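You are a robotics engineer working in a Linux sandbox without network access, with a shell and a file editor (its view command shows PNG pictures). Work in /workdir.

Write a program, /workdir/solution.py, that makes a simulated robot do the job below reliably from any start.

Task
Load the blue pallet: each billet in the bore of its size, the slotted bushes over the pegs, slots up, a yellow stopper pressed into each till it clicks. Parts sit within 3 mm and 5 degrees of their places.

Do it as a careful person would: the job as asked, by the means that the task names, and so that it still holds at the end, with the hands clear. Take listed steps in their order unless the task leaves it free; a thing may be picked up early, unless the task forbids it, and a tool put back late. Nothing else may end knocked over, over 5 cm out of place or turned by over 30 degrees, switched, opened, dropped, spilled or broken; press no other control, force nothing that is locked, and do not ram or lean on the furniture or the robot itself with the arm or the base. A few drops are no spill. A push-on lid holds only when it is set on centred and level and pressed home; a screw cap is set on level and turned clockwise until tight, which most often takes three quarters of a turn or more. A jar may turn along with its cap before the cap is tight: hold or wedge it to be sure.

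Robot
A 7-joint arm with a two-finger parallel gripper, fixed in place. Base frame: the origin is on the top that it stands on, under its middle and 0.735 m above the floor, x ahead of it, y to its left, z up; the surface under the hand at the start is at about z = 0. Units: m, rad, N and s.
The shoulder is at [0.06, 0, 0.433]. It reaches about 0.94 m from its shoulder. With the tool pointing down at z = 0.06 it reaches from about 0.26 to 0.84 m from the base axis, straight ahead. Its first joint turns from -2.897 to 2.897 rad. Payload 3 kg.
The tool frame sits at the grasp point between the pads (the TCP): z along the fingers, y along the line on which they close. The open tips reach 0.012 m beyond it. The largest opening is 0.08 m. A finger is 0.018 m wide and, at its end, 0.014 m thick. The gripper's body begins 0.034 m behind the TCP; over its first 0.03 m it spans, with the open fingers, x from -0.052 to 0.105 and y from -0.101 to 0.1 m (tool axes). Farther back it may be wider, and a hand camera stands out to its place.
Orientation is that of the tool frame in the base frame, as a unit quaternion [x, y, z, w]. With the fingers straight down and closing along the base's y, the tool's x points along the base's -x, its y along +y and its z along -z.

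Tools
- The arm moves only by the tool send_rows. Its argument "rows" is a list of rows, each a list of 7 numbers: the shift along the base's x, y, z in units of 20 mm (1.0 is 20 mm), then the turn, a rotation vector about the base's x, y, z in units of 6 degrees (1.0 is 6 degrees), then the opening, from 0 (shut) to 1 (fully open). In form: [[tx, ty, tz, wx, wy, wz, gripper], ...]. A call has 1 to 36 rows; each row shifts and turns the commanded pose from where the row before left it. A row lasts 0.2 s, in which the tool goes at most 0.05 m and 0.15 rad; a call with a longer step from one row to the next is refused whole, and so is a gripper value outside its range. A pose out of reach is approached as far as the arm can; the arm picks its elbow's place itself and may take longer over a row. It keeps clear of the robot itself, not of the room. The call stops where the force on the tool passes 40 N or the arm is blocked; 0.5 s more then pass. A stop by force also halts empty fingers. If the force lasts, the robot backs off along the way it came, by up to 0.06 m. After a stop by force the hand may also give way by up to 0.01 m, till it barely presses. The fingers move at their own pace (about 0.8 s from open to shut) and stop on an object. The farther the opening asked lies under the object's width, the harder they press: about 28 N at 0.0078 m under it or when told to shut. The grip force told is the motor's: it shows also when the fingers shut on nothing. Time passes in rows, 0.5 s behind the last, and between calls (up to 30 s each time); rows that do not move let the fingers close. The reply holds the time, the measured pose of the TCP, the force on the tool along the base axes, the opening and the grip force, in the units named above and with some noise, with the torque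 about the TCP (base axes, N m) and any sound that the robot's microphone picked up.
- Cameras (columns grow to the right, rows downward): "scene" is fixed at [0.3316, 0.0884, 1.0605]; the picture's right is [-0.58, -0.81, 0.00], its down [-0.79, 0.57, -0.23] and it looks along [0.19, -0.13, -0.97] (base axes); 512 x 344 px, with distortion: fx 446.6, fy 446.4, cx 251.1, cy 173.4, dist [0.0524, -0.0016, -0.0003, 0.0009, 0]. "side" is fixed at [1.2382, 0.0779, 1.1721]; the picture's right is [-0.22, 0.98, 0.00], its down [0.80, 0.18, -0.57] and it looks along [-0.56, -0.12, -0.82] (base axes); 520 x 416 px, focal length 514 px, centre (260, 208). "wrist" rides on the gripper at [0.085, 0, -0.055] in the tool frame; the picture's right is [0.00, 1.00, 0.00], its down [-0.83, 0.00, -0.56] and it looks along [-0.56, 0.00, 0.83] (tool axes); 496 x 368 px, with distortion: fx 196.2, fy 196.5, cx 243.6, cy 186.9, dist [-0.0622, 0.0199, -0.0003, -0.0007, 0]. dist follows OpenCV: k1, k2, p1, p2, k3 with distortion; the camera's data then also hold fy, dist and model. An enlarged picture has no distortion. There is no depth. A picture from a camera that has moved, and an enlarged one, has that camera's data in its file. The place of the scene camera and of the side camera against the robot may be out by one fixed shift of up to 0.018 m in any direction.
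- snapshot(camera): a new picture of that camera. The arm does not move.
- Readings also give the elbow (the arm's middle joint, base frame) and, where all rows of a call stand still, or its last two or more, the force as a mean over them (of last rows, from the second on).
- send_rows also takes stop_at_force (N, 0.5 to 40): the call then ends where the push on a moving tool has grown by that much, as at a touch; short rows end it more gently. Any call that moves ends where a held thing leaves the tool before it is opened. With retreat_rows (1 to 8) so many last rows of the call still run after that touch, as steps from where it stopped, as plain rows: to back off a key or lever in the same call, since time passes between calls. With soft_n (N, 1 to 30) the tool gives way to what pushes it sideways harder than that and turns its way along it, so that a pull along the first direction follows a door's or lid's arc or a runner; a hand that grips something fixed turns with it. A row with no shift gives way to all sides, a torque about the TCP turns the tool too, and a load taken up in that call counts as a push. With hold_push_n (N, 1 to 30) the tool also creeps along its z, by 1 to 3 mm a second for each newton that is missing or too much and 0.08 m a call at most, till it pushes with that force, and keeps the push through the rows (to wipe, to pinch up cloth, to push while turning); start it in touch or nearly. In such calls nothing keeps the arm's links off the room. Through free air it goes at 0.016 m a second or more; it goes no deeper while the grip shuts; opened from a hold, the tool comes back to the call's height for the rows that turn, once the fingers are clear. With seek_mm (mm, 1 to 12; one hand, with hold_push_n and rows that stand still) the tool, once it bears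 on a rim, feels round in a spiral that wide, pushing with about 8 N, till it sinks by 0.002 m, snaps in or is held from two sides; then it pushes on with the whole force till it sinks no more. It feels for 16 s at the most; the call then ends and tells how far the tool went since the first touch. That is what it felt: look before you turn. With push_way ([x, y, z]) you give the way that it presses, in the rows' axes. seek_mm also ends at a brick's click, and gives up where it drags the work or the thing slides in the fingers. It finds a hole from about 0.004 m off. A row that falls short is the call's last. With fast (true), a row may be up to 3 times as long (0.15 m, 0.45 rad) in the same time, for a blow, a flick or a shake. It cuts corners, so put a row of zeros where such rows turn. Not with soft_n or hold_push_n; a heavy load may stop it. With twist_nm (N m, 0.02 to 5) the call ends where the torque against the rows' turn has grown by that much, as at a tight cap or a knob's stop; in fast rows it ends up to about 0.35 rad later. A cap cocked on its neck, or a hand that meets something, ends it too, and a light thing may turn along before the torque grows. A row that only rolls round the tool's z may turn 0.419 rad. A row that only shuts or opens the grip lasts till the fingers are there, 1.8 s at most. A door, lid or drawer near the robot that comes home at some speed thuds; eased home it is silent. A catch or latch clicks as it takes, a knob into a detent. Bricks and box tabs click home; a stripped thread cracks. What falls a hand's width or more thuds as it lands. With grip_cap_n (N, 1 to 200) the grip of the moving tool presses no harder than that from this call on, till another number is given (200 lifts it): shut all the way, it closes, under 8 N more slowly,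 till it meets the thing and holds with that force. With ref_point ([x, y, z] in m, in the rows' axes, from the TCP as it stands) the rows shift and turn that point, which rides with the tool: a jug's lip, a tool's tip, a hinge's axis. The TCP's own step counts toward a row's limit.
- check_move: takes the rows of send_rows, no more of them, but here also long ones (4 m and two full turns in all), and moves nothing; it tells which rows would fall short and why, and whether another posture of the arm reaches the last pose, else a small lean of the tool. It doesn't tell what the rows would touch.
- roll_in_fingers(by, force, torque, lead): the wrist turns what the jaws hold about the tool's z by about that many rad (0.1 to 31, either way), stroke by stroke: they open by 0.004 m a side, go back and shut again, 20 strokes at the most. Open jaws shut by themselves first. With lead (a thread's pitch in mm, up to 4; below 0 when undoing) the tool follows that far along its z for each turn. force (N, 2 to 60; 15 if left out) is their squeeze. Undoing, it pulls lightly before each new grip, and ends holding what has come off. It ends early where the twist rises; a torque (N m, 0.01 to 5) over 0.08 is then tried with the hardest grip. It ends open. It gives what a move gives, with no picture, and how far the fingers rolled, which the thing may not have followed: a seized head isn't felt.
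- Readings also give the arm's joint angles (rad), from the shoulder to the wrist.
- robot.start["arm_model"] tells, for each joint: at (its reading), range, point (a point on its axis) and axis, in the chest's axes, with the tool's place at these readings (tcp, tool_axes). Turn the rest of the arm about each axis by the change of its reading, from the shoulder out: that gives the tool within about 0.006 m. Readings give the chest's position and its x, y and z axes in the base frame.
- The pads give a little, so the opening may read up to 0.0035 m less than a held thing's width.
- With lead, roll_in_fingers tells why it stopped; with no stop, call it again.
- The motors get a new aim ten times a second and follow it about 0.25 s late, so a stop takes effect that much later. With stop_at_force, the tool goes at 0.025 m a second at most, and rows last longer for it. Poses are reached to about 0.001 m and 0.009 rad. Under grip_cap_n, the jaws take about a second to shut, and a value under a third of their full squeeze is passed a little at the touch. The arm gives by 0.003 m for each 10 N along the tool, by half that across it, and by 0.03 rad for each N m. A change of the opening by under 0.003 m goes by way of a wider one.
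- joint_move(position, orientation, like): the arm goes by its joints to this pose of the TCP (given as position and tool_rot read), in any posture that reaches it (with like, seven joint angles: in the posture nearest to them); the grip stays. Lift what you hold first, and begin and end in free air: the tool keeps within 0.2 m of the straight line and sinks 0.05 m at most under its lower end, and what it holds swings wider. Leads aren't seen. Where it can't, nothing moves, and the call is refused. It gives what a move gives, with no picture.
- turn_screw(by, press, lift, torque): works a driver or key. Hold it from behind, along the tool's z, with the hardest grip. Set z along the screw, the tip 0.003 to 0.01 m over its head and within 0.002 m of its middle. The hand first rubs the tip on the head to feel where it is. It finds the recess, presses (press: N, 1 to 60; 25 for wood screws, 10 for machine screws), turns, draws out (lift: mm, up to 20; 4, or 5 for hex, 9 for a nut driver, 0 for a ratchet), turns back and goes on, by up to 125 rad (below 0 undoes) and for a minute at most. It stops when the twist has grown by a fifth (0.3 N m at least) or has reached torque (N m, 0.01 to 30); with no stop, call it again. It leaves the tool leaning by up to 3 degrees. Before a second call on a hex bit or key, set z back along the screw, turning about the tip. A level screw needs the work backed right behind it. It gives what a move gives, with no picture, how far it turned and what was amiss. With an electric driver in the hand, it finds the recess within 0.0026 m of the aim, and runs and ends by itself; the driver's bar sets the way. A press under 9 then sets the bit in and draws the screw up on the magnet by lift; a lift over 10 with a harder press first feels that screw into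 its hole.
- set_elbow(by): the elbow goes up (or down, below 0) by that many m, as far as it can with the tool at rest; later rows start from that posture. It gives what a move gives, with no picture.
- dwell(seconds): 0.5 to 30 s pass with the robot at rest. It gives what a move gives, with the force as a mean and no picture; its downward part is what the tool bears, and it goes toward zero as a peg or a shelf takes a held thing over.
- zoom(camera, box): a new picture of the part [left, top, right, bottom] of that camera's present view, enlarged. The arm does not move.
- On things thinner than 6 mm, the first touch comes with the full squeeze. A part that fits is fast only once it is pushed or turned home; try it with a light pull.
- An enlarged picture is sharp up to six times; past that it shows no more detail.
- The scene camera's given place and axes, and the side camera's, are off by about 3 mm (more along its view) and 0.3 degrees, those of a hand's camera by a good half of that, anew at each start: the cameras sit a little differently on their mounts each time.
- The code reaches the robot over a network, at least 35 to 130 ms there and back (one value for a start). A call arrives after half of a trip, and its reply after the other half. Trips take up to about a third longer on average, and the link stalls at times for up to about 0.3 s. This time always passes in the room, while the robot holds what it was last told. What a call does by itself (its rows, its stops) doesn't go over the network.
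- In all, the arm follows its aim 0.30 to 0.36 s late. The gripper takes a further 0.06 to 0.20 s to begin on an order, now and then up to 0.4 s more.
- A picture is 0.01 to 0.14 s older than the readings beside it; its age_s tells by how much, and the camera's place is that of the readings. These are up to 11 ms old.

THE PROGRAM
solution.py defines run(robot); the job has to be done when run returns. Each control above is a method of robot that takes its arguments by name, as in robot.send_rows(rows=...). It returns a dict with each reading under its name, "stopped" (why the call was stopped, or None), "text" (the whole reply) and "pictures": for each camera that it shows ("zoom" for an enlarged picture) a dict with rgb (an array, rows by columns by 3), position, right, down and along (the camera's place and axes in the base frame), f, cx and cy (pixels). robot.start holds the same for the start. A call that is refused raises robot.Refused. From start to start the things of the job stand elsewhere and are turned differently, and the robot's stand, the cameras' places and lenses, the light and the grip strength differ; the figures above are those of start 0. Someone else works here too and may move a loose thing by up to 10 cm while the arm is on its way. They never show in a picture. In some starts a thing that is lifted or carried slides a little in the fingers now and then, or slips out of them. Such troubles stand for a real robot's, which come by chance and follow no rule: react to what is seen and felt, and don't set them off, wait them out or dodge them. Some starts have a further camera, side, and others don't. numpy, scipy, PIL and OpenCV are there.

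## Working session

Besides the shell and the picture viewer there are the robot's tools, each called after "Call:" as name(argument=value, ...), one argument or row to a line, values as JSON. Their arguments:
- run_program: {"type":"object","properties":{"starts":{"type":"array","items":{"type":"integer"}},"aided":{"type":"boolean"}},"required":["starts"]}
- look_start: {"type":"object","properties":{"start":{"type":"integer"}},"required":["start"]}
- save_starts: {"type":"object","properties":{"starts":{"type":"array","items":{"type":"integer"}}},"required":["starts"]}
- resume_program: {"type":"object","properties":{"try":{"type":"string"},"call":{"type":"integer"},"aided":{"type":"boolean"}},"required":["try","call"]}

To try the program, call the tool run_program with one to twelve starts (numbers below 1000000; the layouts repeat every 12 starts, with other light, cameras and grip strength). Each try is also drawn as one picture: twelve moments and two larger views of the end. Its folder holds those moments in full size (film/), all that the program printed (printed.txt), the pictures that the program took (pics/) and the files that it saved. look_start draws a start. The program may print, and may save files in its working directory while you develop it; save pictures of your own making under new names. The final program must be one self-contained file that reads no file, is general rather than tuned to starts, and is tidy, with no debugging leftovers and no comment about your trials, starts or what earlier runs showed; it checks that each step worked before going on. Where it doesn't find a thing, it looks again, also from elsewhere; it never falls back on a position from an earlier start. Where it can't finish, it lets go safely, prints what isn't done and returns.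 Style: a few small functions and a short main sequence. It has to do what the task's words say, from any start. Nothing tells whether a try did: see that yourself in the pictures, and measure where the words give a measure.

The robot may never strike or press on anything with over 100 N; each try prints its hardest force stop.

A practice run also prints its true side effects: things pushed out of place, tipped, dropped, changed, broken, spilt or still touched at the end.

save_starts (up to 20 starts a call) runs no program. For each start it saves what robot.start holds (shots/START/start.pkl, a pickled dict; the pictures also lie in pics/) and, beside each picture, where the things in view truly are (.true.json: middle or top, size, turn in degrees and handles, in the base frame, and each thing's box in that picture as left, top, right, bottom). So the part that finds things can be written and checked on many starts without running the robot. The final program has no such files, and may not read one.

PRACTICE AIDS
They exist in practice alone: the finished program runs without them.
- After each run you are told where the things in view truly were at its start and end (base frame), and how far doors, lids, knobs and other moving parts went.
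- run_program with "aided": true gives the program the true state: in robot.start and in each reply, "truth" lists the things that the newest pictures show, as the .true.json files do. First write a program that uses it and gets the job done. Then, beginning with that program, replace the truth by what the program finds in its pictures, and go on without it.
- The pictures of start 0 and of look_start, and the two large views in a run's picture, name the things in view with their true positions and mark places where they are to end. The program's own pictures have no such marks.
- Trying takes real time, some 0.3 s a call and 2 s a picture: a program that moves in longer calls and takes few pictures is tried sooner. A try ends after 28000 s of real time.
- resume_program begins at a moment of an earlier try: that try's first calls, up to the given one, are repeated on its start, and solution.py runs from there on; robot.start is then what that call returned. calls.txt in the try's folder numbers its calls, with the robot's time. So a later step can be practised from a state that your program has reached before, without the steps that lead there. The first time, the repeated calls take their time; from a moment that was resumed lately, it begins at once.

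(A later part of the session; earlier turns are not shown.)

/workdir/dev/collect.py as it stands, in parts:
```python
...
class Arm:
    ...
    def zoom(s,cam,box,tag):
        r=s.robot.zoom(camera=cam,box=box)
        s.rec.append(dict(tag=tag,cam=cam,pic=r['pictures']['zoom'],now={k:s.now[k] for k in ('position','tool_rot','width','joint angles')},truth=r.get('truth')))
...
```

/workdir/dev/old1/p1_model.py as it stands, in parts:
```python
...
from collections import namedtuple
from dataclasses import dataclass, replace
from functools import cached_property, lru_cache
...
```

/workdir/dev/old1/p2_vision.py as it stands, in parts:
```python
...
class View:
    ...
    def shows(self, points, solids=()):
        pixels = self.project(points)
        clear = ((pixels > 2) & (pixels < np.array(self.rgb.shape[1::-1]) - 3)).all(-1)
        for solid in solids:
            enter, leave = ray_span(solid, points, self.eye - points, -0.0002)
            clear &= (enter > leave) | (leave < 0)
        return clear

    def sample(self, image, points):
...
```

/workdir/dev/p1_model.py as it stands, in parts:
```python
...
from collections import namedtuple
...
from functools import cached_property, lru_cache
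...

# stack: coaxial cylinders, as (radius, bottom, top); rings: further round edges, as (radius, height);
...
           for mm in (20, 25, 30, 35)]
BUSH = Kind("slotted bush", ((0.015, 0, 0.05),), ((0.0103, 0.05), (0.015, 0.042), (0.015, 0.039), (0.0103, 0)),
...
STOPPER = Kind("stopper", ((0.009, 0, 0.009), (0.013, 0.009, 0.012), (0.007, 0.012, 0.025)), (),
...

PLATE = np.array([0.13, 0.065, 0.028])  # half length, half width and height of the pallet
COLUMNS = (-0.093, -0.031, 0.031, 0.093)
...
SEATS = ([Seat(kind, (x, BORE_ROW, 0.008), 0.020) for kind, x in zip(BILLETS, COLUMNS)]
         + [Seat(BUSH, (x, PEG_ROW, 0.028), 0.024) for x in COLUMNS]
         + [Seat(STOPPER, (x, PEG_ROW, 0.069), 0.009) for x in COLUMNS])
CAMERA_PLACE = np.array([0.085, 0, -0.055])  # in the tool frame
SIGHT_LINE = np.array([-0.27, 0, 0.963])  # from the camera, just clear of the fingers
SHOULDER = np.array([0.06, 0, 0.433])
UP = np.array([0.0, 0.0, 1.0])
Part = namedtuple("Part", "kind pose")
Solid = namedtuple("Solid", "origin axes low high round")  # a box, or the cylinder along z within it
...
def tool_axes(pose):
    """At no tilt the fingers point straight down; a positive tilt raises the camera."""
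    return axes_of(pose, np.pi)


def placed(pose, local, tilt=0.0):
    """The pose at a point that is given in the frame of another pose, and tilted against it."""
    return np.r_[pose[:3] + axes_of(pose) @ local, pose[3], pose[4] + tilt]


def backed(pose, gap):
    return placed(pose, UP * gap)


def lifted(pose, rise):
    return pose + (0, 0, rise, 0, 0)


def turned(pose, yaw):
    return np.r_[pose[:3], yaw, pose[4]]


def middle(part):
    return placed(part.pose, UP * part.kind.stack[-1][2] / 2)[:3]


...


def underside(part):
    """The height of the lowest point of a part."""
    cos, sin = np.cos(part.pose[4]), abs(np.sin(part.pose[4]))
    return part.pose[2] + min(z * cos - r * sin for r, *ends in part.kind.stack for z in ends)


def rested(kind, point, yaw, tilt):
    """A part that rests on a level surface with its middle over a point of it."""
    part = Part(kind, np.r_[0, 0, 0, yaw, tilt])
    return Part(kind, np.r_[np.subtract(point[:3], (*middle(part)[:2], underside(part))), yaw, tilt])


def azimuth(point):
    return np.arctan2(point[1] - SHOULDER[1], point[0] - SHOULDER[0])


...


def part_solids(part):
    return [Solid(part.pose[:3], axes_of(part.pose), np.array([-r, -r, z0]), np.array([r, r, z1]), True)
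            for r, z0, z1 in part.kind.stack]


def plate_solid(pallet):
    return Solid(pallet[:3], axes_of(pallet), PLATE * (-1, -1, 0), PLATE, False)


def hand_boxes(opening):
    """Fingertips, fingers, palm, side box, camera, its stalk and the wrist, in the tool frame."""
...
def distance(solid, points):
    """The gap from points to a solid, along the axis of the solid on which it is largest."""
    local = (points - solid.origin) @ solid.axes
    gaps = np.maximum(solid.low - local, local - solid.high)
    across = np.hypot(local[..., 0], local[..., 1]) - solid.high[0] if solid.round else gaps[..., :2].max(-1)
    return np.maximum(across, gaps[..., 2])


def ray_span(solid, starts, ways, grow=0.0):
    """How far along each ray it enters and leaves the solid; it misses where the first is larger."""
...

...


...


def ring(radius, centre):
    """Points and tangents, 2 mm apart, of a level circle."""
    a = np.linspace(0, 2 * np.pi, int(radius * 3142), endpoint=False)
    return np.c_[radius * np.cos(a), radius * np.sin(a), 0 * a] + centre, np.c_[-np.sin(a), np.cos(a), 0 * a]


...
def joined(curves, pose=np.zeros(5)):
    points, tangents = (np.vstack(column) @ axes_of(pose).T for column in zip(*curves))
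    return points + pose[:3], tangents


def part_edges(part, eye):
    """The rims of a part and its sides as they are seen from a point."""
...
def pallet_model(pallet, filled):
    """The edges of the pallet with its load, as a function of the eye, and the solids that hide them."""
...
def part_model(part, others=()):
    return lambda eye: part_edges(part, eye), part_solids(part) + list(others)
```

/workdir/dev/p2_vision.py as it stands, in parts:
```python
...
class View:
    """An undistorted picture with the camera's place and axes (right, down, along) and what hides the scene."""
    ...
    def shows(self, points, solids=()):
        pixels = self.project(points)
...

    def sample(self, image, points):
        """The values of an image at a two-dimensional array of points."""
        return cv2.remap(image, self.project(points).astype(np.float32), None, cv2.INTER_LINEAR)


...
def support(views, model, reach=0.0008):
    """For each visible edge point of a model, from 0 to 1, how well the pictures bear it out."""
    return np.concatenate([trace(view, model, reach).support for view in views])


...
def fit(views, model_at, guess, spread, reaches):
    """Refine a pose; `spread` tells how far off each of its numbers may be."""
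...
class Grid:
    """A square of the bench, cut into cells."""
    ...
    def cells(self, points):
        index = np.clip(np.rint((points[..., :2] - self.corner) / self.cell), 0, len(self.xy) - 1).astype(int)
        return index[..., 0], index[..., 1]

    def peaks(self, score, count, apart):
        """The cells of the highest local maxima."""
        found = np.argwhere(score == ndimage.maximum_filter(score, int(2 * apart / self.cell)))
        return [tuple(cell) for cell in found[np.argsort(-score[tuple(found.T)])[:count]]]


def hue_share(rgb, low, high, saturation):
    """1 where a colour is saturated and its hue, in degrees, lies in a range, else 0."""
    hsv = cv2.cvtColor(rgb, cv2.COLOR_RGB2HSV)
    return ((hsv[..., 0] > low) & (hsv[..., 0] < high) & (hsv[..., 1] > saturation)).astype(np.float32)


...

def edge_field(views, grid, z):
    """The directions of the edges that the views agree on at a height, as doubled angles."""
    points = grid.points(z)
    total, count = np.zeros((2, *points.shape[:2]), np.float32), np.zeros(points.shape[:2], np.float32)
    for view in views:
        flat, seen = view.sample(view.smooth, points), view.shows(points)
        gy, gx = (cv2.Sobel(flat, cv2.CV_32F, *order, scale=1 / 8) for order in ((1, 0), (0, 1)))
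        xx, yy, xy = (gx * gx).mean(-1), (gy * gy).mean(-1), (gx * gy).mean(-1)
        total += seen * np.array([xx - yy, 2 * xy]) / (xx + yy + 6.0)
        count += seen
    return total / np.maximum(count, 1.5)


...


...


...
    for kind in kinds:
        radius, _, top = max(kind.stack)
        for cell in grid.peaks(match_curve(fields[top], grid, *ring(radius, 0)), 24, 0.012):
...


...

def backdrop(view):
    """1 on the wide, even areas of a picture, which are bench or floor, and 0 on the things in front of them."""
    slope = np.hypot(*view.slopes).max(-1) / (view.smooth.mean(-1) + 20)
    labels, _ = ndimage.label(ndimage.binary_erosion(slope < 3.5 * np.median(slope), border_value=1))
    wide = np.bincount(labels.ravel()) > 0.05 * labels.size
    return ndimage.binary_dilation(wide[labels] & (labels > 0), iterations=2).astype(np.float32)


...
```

View /workdir/dev/a.png

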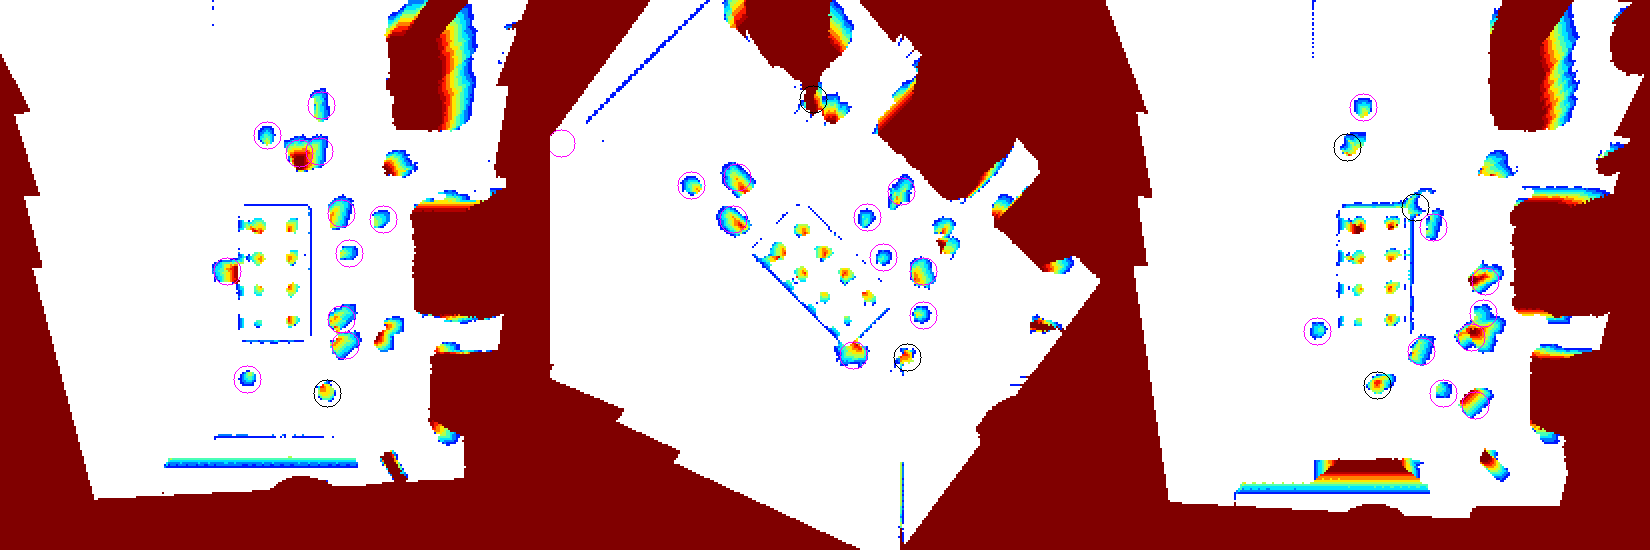

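```bash
cd /workdir; mkdir -p dev/old1 && cp dev/p[1-9]_*.py dev/old1/
python3 - <<'E'
import re
p='/workdir/dev/p1_model.py'; s=open(p).read()
a=s.index('# stack: coaxial'); b=s.index('PLATE = np.array')
s=s[:a]+'''# stack: coaxial cylinders, as (radius, bottom, top); rings: further round edges, as (radius, height);
# rests: the tilts in which the part can come to rest; tip: where the fingertips end on the upright part;
# holds: where a fallen part may be gripped; lean: the most that the hand may be tilted while it seats the part.
Kind = namedtuple("Kind", "name stack rings rests tip holds lean")
BILLETS = [Kind(f"{mm} mm billet", ((mm / 2000, 0, 0.05),), (), (0, np.pi / 2), 0.026, (0.04, 0.025), 0.65)
           for mm in (20, 25, 30, 35)]
BUSH = Kind("slotted bush", ((0.015, 0, 0.05),), ((0.0103, 0.05), (0.015, 0.042), (0.015, 0.039), (0.0103, 0)),
            (0, np.pi / 2, np.pi), 0.026, (0.04, 0.025), 0.65)
STOPPER = Kind("stopper", ((0.009, 0, 0.009), (0.013, 0.009, 0.012), (0.007, 0.012, 0.025)), (),
               (0, 1.13, np.pi / 2, 1.98, np.pi), 0.0135, (0.0105, 0.015), 0.4)
PEG = Kind("peg", ((0.0095, 0, 0.0225),), ((0.0077, 0.024),), (0,), 0, (), 0)

'''+s[b:]
s=s.replace('''def underside(part):''','''def lies(part):
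    return abs(np.sin(part.pose[4])) > 0.5


def underside(part):''')
s=s.replace('''def part_solids(part):''','''def wrapped(pose):
    """The same pose, with its yaw given within the turn that the arm's last joint covers."""
    lowest = azimuth(pose) - 0.75 * np.pi
    return turned(pose, lowest + (pose[3] - lowest) % (2 * np.pi))


def part_solids(part):''')
s=s.replace("from dataclasses import dataclass, replace","from dataclasses import dataclass, field, replace")
open(p,'w').write(s)

p='/workdir/dev/p2_vision.py'; s=open(p).read()
a=s.index('def edge_field'); b=s.index('def backdrop')
s=s[:a]+'''def edge_field(views, grid, z):
    """The directions of the edges that the views agree on at a height, as doubled angles."""
    points = grid.points(z)
    total, count = np.zeros((2, *points.shape[:2]), np.float32), np.zeros(points.shape[:2], np.float32)
    for view in views:
        flat, seen = view.sample(view.smooth, points), view.shows(points)
        gy, gx = (cv2.Sobel(flat, cv2.CV_32F, *order, scale=1 / 8) for order in ((1, 0), (0, 1)))
        xx, yy, xy = (gx * gx).mean(-1), (gy * gy).mean(-1), (gx * gy).mean(-1)
        total += seen * np.array([xx - yy, 2 * xy]) / (xx + yy + 6.0)
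        count += seen
    return total / np.maximum(count, 1.5)


def match_curve(directions, grid, points, tangents):
    """For each cell, how well a level curve round it lies on the edges of an edge field."""
    window, doubled = Grid((0, 0), 30 * grid.cell, grid.cell), (tangents[:, 0] + 1j * tangents[:, 1]) ** 2
    kernel = np.zeros((61, 61), complex)
    np.add.at(kernel, window.cells(points), -doubled / np.abs(doubled) / len(doubled))
    return cv2.filter2D(directions[0], -1, kernel.real) + cv2.filter2D(directions[1], -1, kernel.imag)


def outline(part, eye, z):
    """The edges of a part that show from a point, as they fall on a level plane, round the part's middle."""
    points, tangents = part_edges(part, eye)
    seen = unhidden(points, eye, part_solids(part))
    rays, tangents = points[seen] - eye, tangents[seen]
    return eye + rays * (z - eye[2]) / rays[:, 2:] - middle(part), tangents - rays * tangents[:, 2:] / rays[:, 2:]


def standing_guesses(views, pallet, kinds):
    """Upright parts anywhere on the bench whose widest rim shows in the views."""
    grid = Grid(pallet, 0.55, 0.0015)
    fields = {top: edge_field(views, grid, pallet[2] + top) for top in {max(kind.stack)[2] for kind in kinds}}
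    for kind in kinds:
        radius, _, top = max(kind.stack)
        for cell in grid.peaks(match_curve(fields[top], grid, *ring(radius, 0)), 24, 0.012):
            if level_at(pallet, grid.xy[cell]) == pallet[2]:
                yield rested(kind, (*grid.xy[cell], pallet[2]), 0, 0)


def resting_guesses(views, point, kind):
    """Poses in which a part might rest on a level surface near a point of it, by its outline in each view."""
    grid = Grid(point, 0.07, 0.0015)
    for tilt in kind.rests:
        first = rested(kind, point, 0, tilt)
        yaws, z = np.radians(np.arange(0, 360 if lies(first) else 1, 12)), middle(first)[2]
        fields = [edge_field([view], grid, z) for view in views]
        scores = np.array([sum(match_curve(directions, grid, *outline(rested(kind, point, yaw, tilt), view.eye, z))
                               for view, directions in zip(views, fields)) for yaw in yaws])
        for cell in grid.peaks(scores.max(0), 4, 0.004):
            for turn in (0, np.pi) if lies(first) else (0,):
                yield rested(kind, (*grid.xy[cell], point[2]), yaws[scores[:, cell[0], cell[1]].argmax()] + turn, tilt)


def surface_colours(views, part, others, circles):
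    """For each view, the colours on circles (radius, height) of a part's surface where they show."""
    points = joined([ring(radius, UP * z) for radius, z in circles], part.pose)[0]
    shown = [(view, points[view.shows(points, part_solids(part) + others + view.blinds)]) for view in views]
    return [view.sample(view.smooth, seen[None]) for view, seen in shown if len(seen) > 8]


def looks_right(views, part, others):
    """A stopper is yellow. The other parts are bare metal with no label, and only a bush has an open end."""
    radius, _, top = part.kind.stack[-1]
    if part.kind is STOPPER:
        colours = surface_colours(views, part, others, ((0.004, top), (0.01, 0.012), (0.005, 0), (0.009, 0.005)))
        return bool(colours) and np.median([hue_share(c, 30, 65, 0.4).mean() for c in colours]) > 0.6
    sides = surface_colours(views, part, others, [(radius, z) for z in np.linspace(0.1, 0.9, 9) * top])
    ends = surface_colours(views, part, others, [(share * radius, z) for share in (0.4, 0.75) for z in (0, top)])
    if sides and np.median([hue_share(c, 30, 65, 0.55).mean() for c in sides]) > 0.06:
        return False
    if lies(part) or not ends:
        return True
    return (np.median([c.mean(-1).std() / (c.mean() + 1) for c in ends]) > 0.15) == (part.kind is BUSH)


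Sighting = namedtuple("Sighting", "part support evidence")


def refine(views, part, others, reaches, rise=0.0):
    """Fit a part where it rests. The evidence, unlike the mean support, grows with each edge that is seen."""
    views = [view for view in views if view.shows(middle(part))]
    if not views:
        return Sighting(part, 0, 0)
    spread = (0.005, 0.005, rise, 0.2 * lies(part), 0)
    part = Part(part.kind, fit(views, lambda p: part_model(Part(part.kind, p), others), part.pose, spread, reaches))
    held = support(views, part_model(part, others))
    if len(held) < 25 or not looks_right(views, part, others):
        return Sighting(part, 0, 0)
    return Sighting(part, held.mean(), (held - 0.4).sum() / len(views) ** 0.5)


def best_parts(sightings, wanted, known, least):
    """The clearest sightings, as many of each kind as are wanted and no two things in one place."""
    wanted, parts = list(wanted), []
    for part, held, _ in sorted(sightings, key=lambda sighting: -sighting.evidence):
        apart = all(np.linalg.norm(middle(part) - middle(other)) > 0.021 for other in parts + known)
        if held > least and apart and part.kind in wanted:
            wanted.remove(part.kind)
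            parts.append(part)
    return parts


'''+s[b:]
s=s.replace('''        clear = ((pixels > 2) & (pixels < np.array(self.rgb.shape[1::-1]) - 3)).all(-1)
        for solid in solids:
            enter, leave = ray_span(solid, points, self.eye - points, -0.0002)
            clear &= (enter > leave) | (leave < 0)
        return clear
''','''        inside = ((pixels > 2) & (pixels < np.array(self.rgb.shape[1::-1]) - 3)).all(-1)
        return inside & unhidden(points, self.eye, solids)
''')
open(p,'w').write(s)

p='/workdir/dev/p1_model.py'; s=open(p).read()
s=s.replace('''def ring(radius, centre):''','''def unhidden(points, eye, solids):
    spans = [ray_span(solid, points, eye - points, -0.0002) for solid in solids]
    return np.all([(enter > leave) | (leave < 0) for enter, leave in spans], 0)


def level_at(pallet, point):
    """The height of the surface under a point: the pallet's top or the bench."""
    return pallet[2] + PLATE[2] * (distance(plate_solid(pallet), np.r_[point[:2], pallet[2]]) < 0.002)


def ring(radius, centre):''')
open(p,'w').write(s)
E
cat > dev/p3_plan.py <<'E'


# ---------------------------------------------------------------- planning

STANDOFF = 0.06  # the hand comes in along its own axis from this far
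TRAVEL_HEIGHT = 0.16  # of the empty hand
CLEARANCE = 0.02  # under a carried part
REGRIP_COST = 2.5
YAWS = np.radians(np.arange(-90, 181, 15))  # from the azimuth
TILTS = np.radians([0, 10, 20, 30, 36, 42, 50, 58, 65])
ROBOT_FOOT = [Solid(np.zeros(3), np.eye(3), np.array([-0.15, -0.22, 0.06]), np.array([0.15, 0.22, 0.1]), False),
              Solid(SHOULDER * (1, 1, 0), np.eye(3), np.array([-0.093, -0.093, 0.1]), np.array([0.093, 0.093, 0.6]), True)]

Grip = namedtuple("Grip", "place turn width")  # the tool in the frame of the part; turn is in yaw and tilt
Plan = namedtuple("Plan", "cost part grip source target seat")  # a part goes from pose to pose, maybe into a seat
NO_PLAN = Plan(100, *[None] * 5)


@dataclass
class Bench:
    """What is known of the bench."""
    pallet: np.ndarray
    grid: Grid
    ground: list  # places where something was seen to stand on the bench
    filled: list = field(default_factory=list)  # seats
    parts: list = field(default_factory=list)  # the loose ones
    clutter: np.ndarray = None  # the heights of all other things
    fixtures: np.ndarray = None  # the same, at a time when no part was missing
    snags: list = field(default_factory=list)  # poses of the tool that have given trouble

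    def solids(self):
        return [solid for part in self.parts for solid in part_solids(part)] + pallet_model(self.pallet, self.filled)[1]

    def without(self, part):
        return replace(self, parts=[other for other in self.parts if other is not part])

    def missing(self):
        """The kinds of the parts that are neither loaded nor found."""
        kinds = [seat.kind for seat in SEATS if seat not in self.filled]
        for part in self.parts:
            kinds.remove(part.kind)
        return kinds

    def heights(self):
        heights = self.clutter
        for solid in self.solids() + ROBOT_FOOT:
            enter, leave = ray_span(solid, self.grid.points(1), -UP)
            heights = np.where(enter < leave, np.maximum(heights, 1 - enter), heights)
        return heights

    def over_ground(self, points):
        return Delaunay(self.ground).find_simplex(points[..., :2]) >= 0


def tool_on(part_pose, grip):
    return wrapped(placed(part_pose, grip.place) + np.r_[0, 0, 0, grip.turn])


def part_in(tool_pose, grip):
    return placed(tool_pose - np.r_[0, 0, 0, grip.turn], -grip.place)


def raised(pose):
    return lifted(pose, max(TRAVEL_HEIGHT - pose[2], 0))


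def wrist_of(pose):
    along = tool_axes(pose)[:, 2]
    outward = np.cross(along, (-np.sin(azimuth(pose)), np.cos(azimuth(pose)), 0))
    return pose[:3] - 0.207 * along - 0.088 * outward / np.linalg.norm(outward)


def strain(pose):
    """Near 0 in the middle of the arm's range, and over 1 where the elbow or the wrist can't give the pose."""
    ahead = np.array([np.cos(azimuth(pose)), np.sin(azimuth(pose)), 0])
    along, wrist = tool_axes(pose)[:, 2], wrist_of(pose) - SHOULDER
    span = np.linalg.norm(wrist)
    corner = np.arccos(np.clip((span ** 2 + 0.3928 ** 2 - 0.3266 ** 2) / (2 * span * 0.3928), -1, 1))
    bend = np.arctan2(-along[2], along @ ahead) + np.arctan2(wrist[2], wrist @ ahead) - corner - 0.21
    roll = pose[3] - azimuth(pose) - np.pi / 4
    return max(abs(span - 0.47) / 0.245, abs(bend - 1.3) / 1.75, abs(roll) / 2.62, abs(pose[4]) / 1.35)


@lru_cache
def hand_points(opening, sweep):
    """Points on the faces of the hand as it comes in along its axis, in the tool frame."""
    points = []
    for low, high in hand_boxes(opening):
        low = low - UP * sweep
        steps = [np.linspace(a, b, int((b - a) / 0.008) + 2) for a, b in zip(low, high)]
        lattice = np.stack(np.meshgrid(*steps), -1).reshape(-1, 3)
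        points.append(lattice[((lattice == low) | (lattice == high)).any(1)])
    return np.vstack(points)


def arm_points(pose, tool_points):
    """Points of the tool frame at a pose, together with the underside of the wrist."""
    return np.vstack([pose[:3] + tool_points @ tool_axes(pose).T, ring(0.04, wrist_of(pose) - 0.06 * UP)[0][::5]])


def pose_cost(bench, pose, opening, solids):
    """Infinite where the hand can't be; else it grows as the hand comes near things or the end of its reach."""
    worst = max(strain(p) for p in (pose, backed(pose, STANDOFF), raised(backed(pose, STANDOFF))))
    if worst > 1:
        return np.inf
    points = arm_points(pose, hand_points(opening, STANDOFF))
    points = points[points[:, 2] < max(0.14, pose[2] + 0.05)]
    gaps = np.array([distance(solid, points).min() for solid in solids] + [points[:, 2].min() - bench.pallet[2]])
    if gaps.min() < 0.002:
        return np.inf
    buried = (bench.clutter[bench.grid.cells(points)] + 0.004 - points[:, 2]).max()
    snags = sum(np.linalg.norm((pose - snag) / (0.03, 0.03, 0.03, 0.5, 0.3)) < 1 for snag in bench.snags)
    return 2 * (np.maximum(1 - gaps / 0.012, 0) ** 2).sum() + max(buried, 0) / 0.01 + 15 * max(worst - 0.9, 0) + 4 * snags


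def stances(part):
    """The poses that all describe a part as it rests, for it is round and a billet's ends are alike."""
    yaw, tilt = part.pose[3:]
    if lies(part):
        angles = [(yaw, tilt), (yaw + np.pi, -tilt)] + [(yaw + np.pi, tilt), (yaw, -tilt)] * (part.kind in BILLETS)
    else:
        angles = [(azimuth(part.pose) + turn, either) for turn in YAWS for either in {tilt, -tilt}]
    return [placed(np.r_[middle(part), pair], -UP * part.kind.stack[-1][2] / 2) for pair in angles]


def upright_grips(kind):
    """Ever more tilted grips, deep and shallow, in which the fingertips end at the same height of the part."""
    for tilt in TILTS:
        along = np.array([np.sin(tilt), 0, np.cos(tilt)])
        for shallow in (0, 0.006) if tilt > 0.5 else (0,):
            height = kind.tip + (0.012 - shallow) * along[2] + 0.009 * along[0]
            yield 3 * tilt ** 2 + 100 * shallow, Grip(UP * height + shallow * along, (0, tilt), 2 * kind.stack[-1][0])


def fallen_grips(kind):
    """Grips from all round on a part's widest place, clear of the palm, and grips by its two ends."""
    radius, length = max(kind.stack)[0], kind.stack[-1][2]
    for shallow in (0, 0.003, 0.006, 0.008):
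        for tilt in np.radians(np.arange(-180, 180, 4)):
            along = np.array([np.sin(tilt), 0, np.cos(tilt)])
            for hold in kind.holds:
                if max(-hold * along[2], (length - hold) * along[2]) + radius * abs(along[0]) - shallow < 0.031:
                    yield 150 * shallow, Grip(UP * hold + shallow * along, (0, tilt), 2 * radius)
        for turn in (-np.pi / 2, np.pi / 2) if len(kind.stack) == 1 else ():
            yield 150 * shallow, Grip(np.array([-shallow, 0, length / 2]), (turn, -np.pi / 2), length)


def best_stance(bench, part, grip, opening, liked):
    """The cost and the pose of a part's best stance for a grip; `liked` is the tool's yaw that is preferred."""
    solids = [solid for solid in bench.solids() if np.linalg.norm(solid.origin - part.pose[:3]) < 0.3] + ROBOT_FOOT
    poses = stances(part)
    tools = [tool_on(pose, grip) for pose in poses]
    costs = [pose_cost(bench, tool, opening, solids) + 0.08 * abs(tool[3] - liked) for tool in tools]
    return min(costs), poses[np.argmin(costs)]


def best_plan(bench, part, goal, seat, bound):
    """The cheapest way, under a bound, to bring a part to a goal in one grip; None if there is none."""
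    best, others = None, bench.without(part)
    for cost, grip in (fallen_grips if part.pose[4] else upright_grips)(part.kind):
        if cost < bound and (seat is None or grip.turn[1] <= part.kind.lean):
            pick_cost, source = best_stance(others, part, grip, grip.width + 0.016, azimuth(part.pose))
            if cost + pick_cost < bound:
                drop_cost, target = best_stance(others, goal, grip, grip.width + 0.008, tool_on(source, grip)[3])
                if cost + pick_cost + drop_cost < bound:
                    bound = cost + pick_cost + drop_cost
                    best = Plan(bound, part, grip, source, target, seat)
    return best


def free_spots(bench):
    """The roomiest places in easy reach that lie between places where there is known to be bench."""
    grid, floor = bench.grid, bench.pallet[2]
    room = ndimage.distance_transform_edt(bench.heights() < floor + 0.02) * grid.cell
    score = np.minimum(room, 0.06) - 0.1 * np.abs(np.linalg.norm(grid.xy - SHOULDER[:2], axis=-1) - 0.45)
    return [np.r_[grid.xy[cell], floor] for cell in grid.peaks(np.where(bench.over_ground(grid.xy), score, -1), 3, 0.04)
            if room[cell] > 0.025]


def staged_plan(bench, part, goal, seat, bound):
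    """The cheapest first move, under a bound, that sets a part down where it is more upright or easier to grip."""
    best, others = None, bench.without(part)
    for spot in free_spots(others):
        onward = best_plan(others, rested(part.kind, spot, 0, 0), goal, seat, bound)
        for tilt in [tilt for tilt in part.kind.rests if tilt < abs(part.pose[4]) + 0.1] if onward else ():
            later = onward.cost + REGRIP_COST * (1 + 6 * tilt)
            plan = best_plan(bench, part, rested(part.kind, spot, azimuth(spot) - 2.0, tilt), None, bound - later)
            if plan:
                bound = plan.cost + later
                best = plan._replace(cost=bound)
    return best


def next_plan(bench, seat):
    """The best move towards filling a seat: straight into it, or else by way of a free spot."""
    parts, best = [part for part in bench.parts if part.kind is seat.kind], NO_PLAN
    goal = Part(seat.kind, placed(bench.pallet, seat.place))
    for part in [part for part in parts if not part.pose[4]]:
        best = best_plan(bench, part, goal, seat, best.cost) or best
    for part in parts if best.cost > REGRIP_COST else ():
        best = staged_plan(bench, part, goal, seat, best.cost) or best
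    return best if best.part else None


def routes(start, goal, pace):
    """Ways between two poses: straight or bowed, and with the turn made evenly, early or late."""
    change = goal - start
    share = np.linspace(0, 1, int(np.linalg.norm(change[:2]) / pace + np.linalg.norm(change[3:]) / 0.3) + 3)[:, None]
    across = np.cross(UP, change[:3]) / (np.linalg.norm(change[:2]) + 1e-9)
    for bow in (0, 0.06, -0.06, 0.13, -0.13):
        for turn in (share, 1 - (1 - share) ** 3, share ** 3):
            yield np.c_[start[:3] + share * change[:3] + bow * np.sin(np.pi * share) * across, start[3:] + turn * change[3:]]


def best_route(bench, start, goal, opening, load=np.zeros((0, 3))):
    """A way in reach that clears all things. A load is kept low and over the bench, so that it can't fall far."""
    tops, body = ndimage.maximum_filter(bench.heights(), 7) + CLEARANCE, np.vstack([hand_points(opening, 0), load])
    found = []
    for poses in routes(start, goal, 0.02 if len(load) else 0.04):
        for pose in poses:
            points = arm_points(pose, body)
            pose[2] += (tops[bench.grid.cells(points)] - points[:, 2]).max()
        poses[:, 2] = np.maximum(ndimage.maximum_filter1d(poses[:, 2], 3), 0 if len(load) else TRAVEL_HEIGHT)
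        length = np.linalg.norm(np.diff(poses[:, :2], axis=0), axis=1).sum() + 0.1
        risk = (poses[:, 2] + 0.1 * ~bench.over_ground(poses) * bool(len(load))).mean()
        found.append((length * risk + max(max(map(strain, poses)), 0.95), len(found), poses))
    return [*min(found)[2], goal]
E
cat > dev/p4_arm.py <<'E'


# ---------------------------------------------------------------- the arm

FULL_OPENING = 0.08


class Surprise(Exception):
    """Something isn't as it was expected; the bench has to be looked over again."""


class Snag(Surprise):
    """The hand didn't get to where it should."""


def camera_axes(picture):
    return Rotation.from_matrix(np.c_[picture["right"], picture["down"], picture["along"]]).as_matrix()


def view_of(picture, eye, axes, blinds):
    return View(picture["rgb"], picture["f"], np.array([picture["cx"], picture["cy"]]) - 0.5, eye, axes, blinds)


class Arm:
    """The robot with its latest readings, the opening that is asked for and the hand camera's mount."""

    def __init__(self, robot):
        self.robot, self.now, self.opening, self.clicked = robot, robot.start, FULL_OPENING, False
        self.mount = CAMERA_PLACE, self.axes().T @ camera_axes(robot.start["pictures"]["wrist"])

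    def axes(self):
        return Rotation.from_quat(self.now["tool_rot"]).as_matrix()

    def pose(self):
        axes = self.axes()
        return wrapped(np.r_[self.now["position"], np.arctan2(-axes[0, 1], axes[1, 1]), np.arctan2(axes[2, 0], -axes[2, 2])])

    def holds(self):
        return self.opening == 0 and self.now["width"] > 0.005

    def send(self, rows, **options):
        """Run rows of a shift and a turn; gives why they were stopped, or None."""
        held = self.holds()
        self.now = self.robot.send_rows(rows=[[*map(float, row), self.opening / FULL_OPENING] for row in rows], **options)
        self.clicked |= "snap" in str(self.now.get("heard"))
        if held and self.opening == 0 and not self.holds():
            raise Surprise("the part has slipped out of the fingers")
        return self.now["stopped"]

    def move(self, path, pace=0.045, **options):
        """Go through poses on straight lines, by at most `pace` a row; gives why it stopped short, or None."""
        poses = [self.pose()]
        for goal in path:
            change = goal - poses[-1]
            count = int(max(np.linalg.norm(change[:3]) / pace, np.linalg.norm(change[3:]) / 0.12)) + 1
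            poses += list(np.linspace(poses[-1], goal, count + 1)[1:])
        poses = poses[1:] + poses[-1:]
        for first in range(0, len(poses), 36):
            frames = [(self.pose()[:3], self.axes())] + [(p[:3], tool_axes(p)) for p in poses[first:first + 36]]
            rows = [np.r_[(b - a) / 0.02, Rotation.from_matrix(to @ fro.T).as_rotvec(degrees=True) / 6]
                    for (a, fro), (b, to) in zip(frames, frames[1:])]
            if self.send(rows, **options):
                return self.now["stopped"]
        return None

    def go(self, path, within=0.015, **options):
        """Move, and make sure that the end of the path is reached."""
        stopped, miss = self.move(path, **options), np.abs(self.pose() - path[-1])
        if miss[:3].max() > within or miss[3:].max() > 0.08:
            raise Snag(stopped or "a pose was not reached")

    def rise(self, height):
        """Go straight up to a height, and come in from the end of the arm's reach if need be."""
        pose = lifted(self.pose(), max(height - self.pose()[2], 0))
        path = [raised(self.pose()), pose]
        if strain(pose) > 0.9:
            path[1] = np.r_[placed((*SHOULDER[:2], pose[2], azimuth(pose), 0), (0.48, 0, 0))[:3], pose[3], 0]
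        self.move(path)

    def mend_posture(self):
        """Bring the elbow back over the line from the shoulder to the hand when it has drifted off it."""
        if abs(self.now["joint angles"][2]) > 0.6:
            self.rise(0.3)
            heading, yaw = azimuth(self.pose()), self.pose()[3]
            self.now = self.robot.joint_move(position=self.now["position"], orientation=self.now["tool_rot"],
                                             like=[heading, 0.3, 0, 2.2, 0, 0.6, heading - yaw])

    def set_opening(self, opening):
        self.opening = opening
        self.send(np.zeros((1, 6)))

    def look(self, point, half_angle):
        """An enlarged picture of the hand camera round a point."""
        place, axes, lens = self.pose()[:3], self.axes(), self.robot.start["pictures"]["wrist"]
        eye, eye_axes = place + axes @ self.mount[0], axes @ self.mount[1]
        local, size = (point - eye) @ eye_axes, np.array(lens["rgb"].shape[1::-1])
        half = np.minimum(lens["f"] * half_angle / size[0], 0.5) * size
        centre = np.clip((lens["cx"], lens["cy"]) + lens["f"] * local[:2] / local[2], half, size - half)
        box = np.rint([centre - half, centre + half]).astype(int).ravel().tolist()
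        picture = self.robot.zoom(camera="wrist", box=box)["pictures"]["zoom"]
        blinds = [Solid(place, axes, low, high, False) for low, high in hand_boxes(self.now["width"])[:7]]
        return view_of(picture, eye, eye_axes, blinds)

    def look_from(self, station, point=None, half_angle=0.8):
        """Take the camera to a pose high over the bench, and picture a point or all that lies before the fingers."""
        pose = np.r_[station[:3] - tool_axes(station) @ CAMERA_PLACE, station[3:]]
        if self.pose()[2] < pose[2] - 0.05:
            self.rise(pose[2])
        self.go([pose])
        return self.look(station[:3] + tool_axes(station) @ SIGHT_LINE if point is None else point, half_angle)

    def overview(self):
        size = self.robot.start["pictures"]["scene"]["rgb"].shape[1::-1]
        picture = self.robot.zoom(camera="scene", box=[0, 0, *size])["pictures"]["zoom"]
        return view_of(picture, np.array(picture["position"]), camera_axes(picture), [])
E
```

```text
(no output)
```

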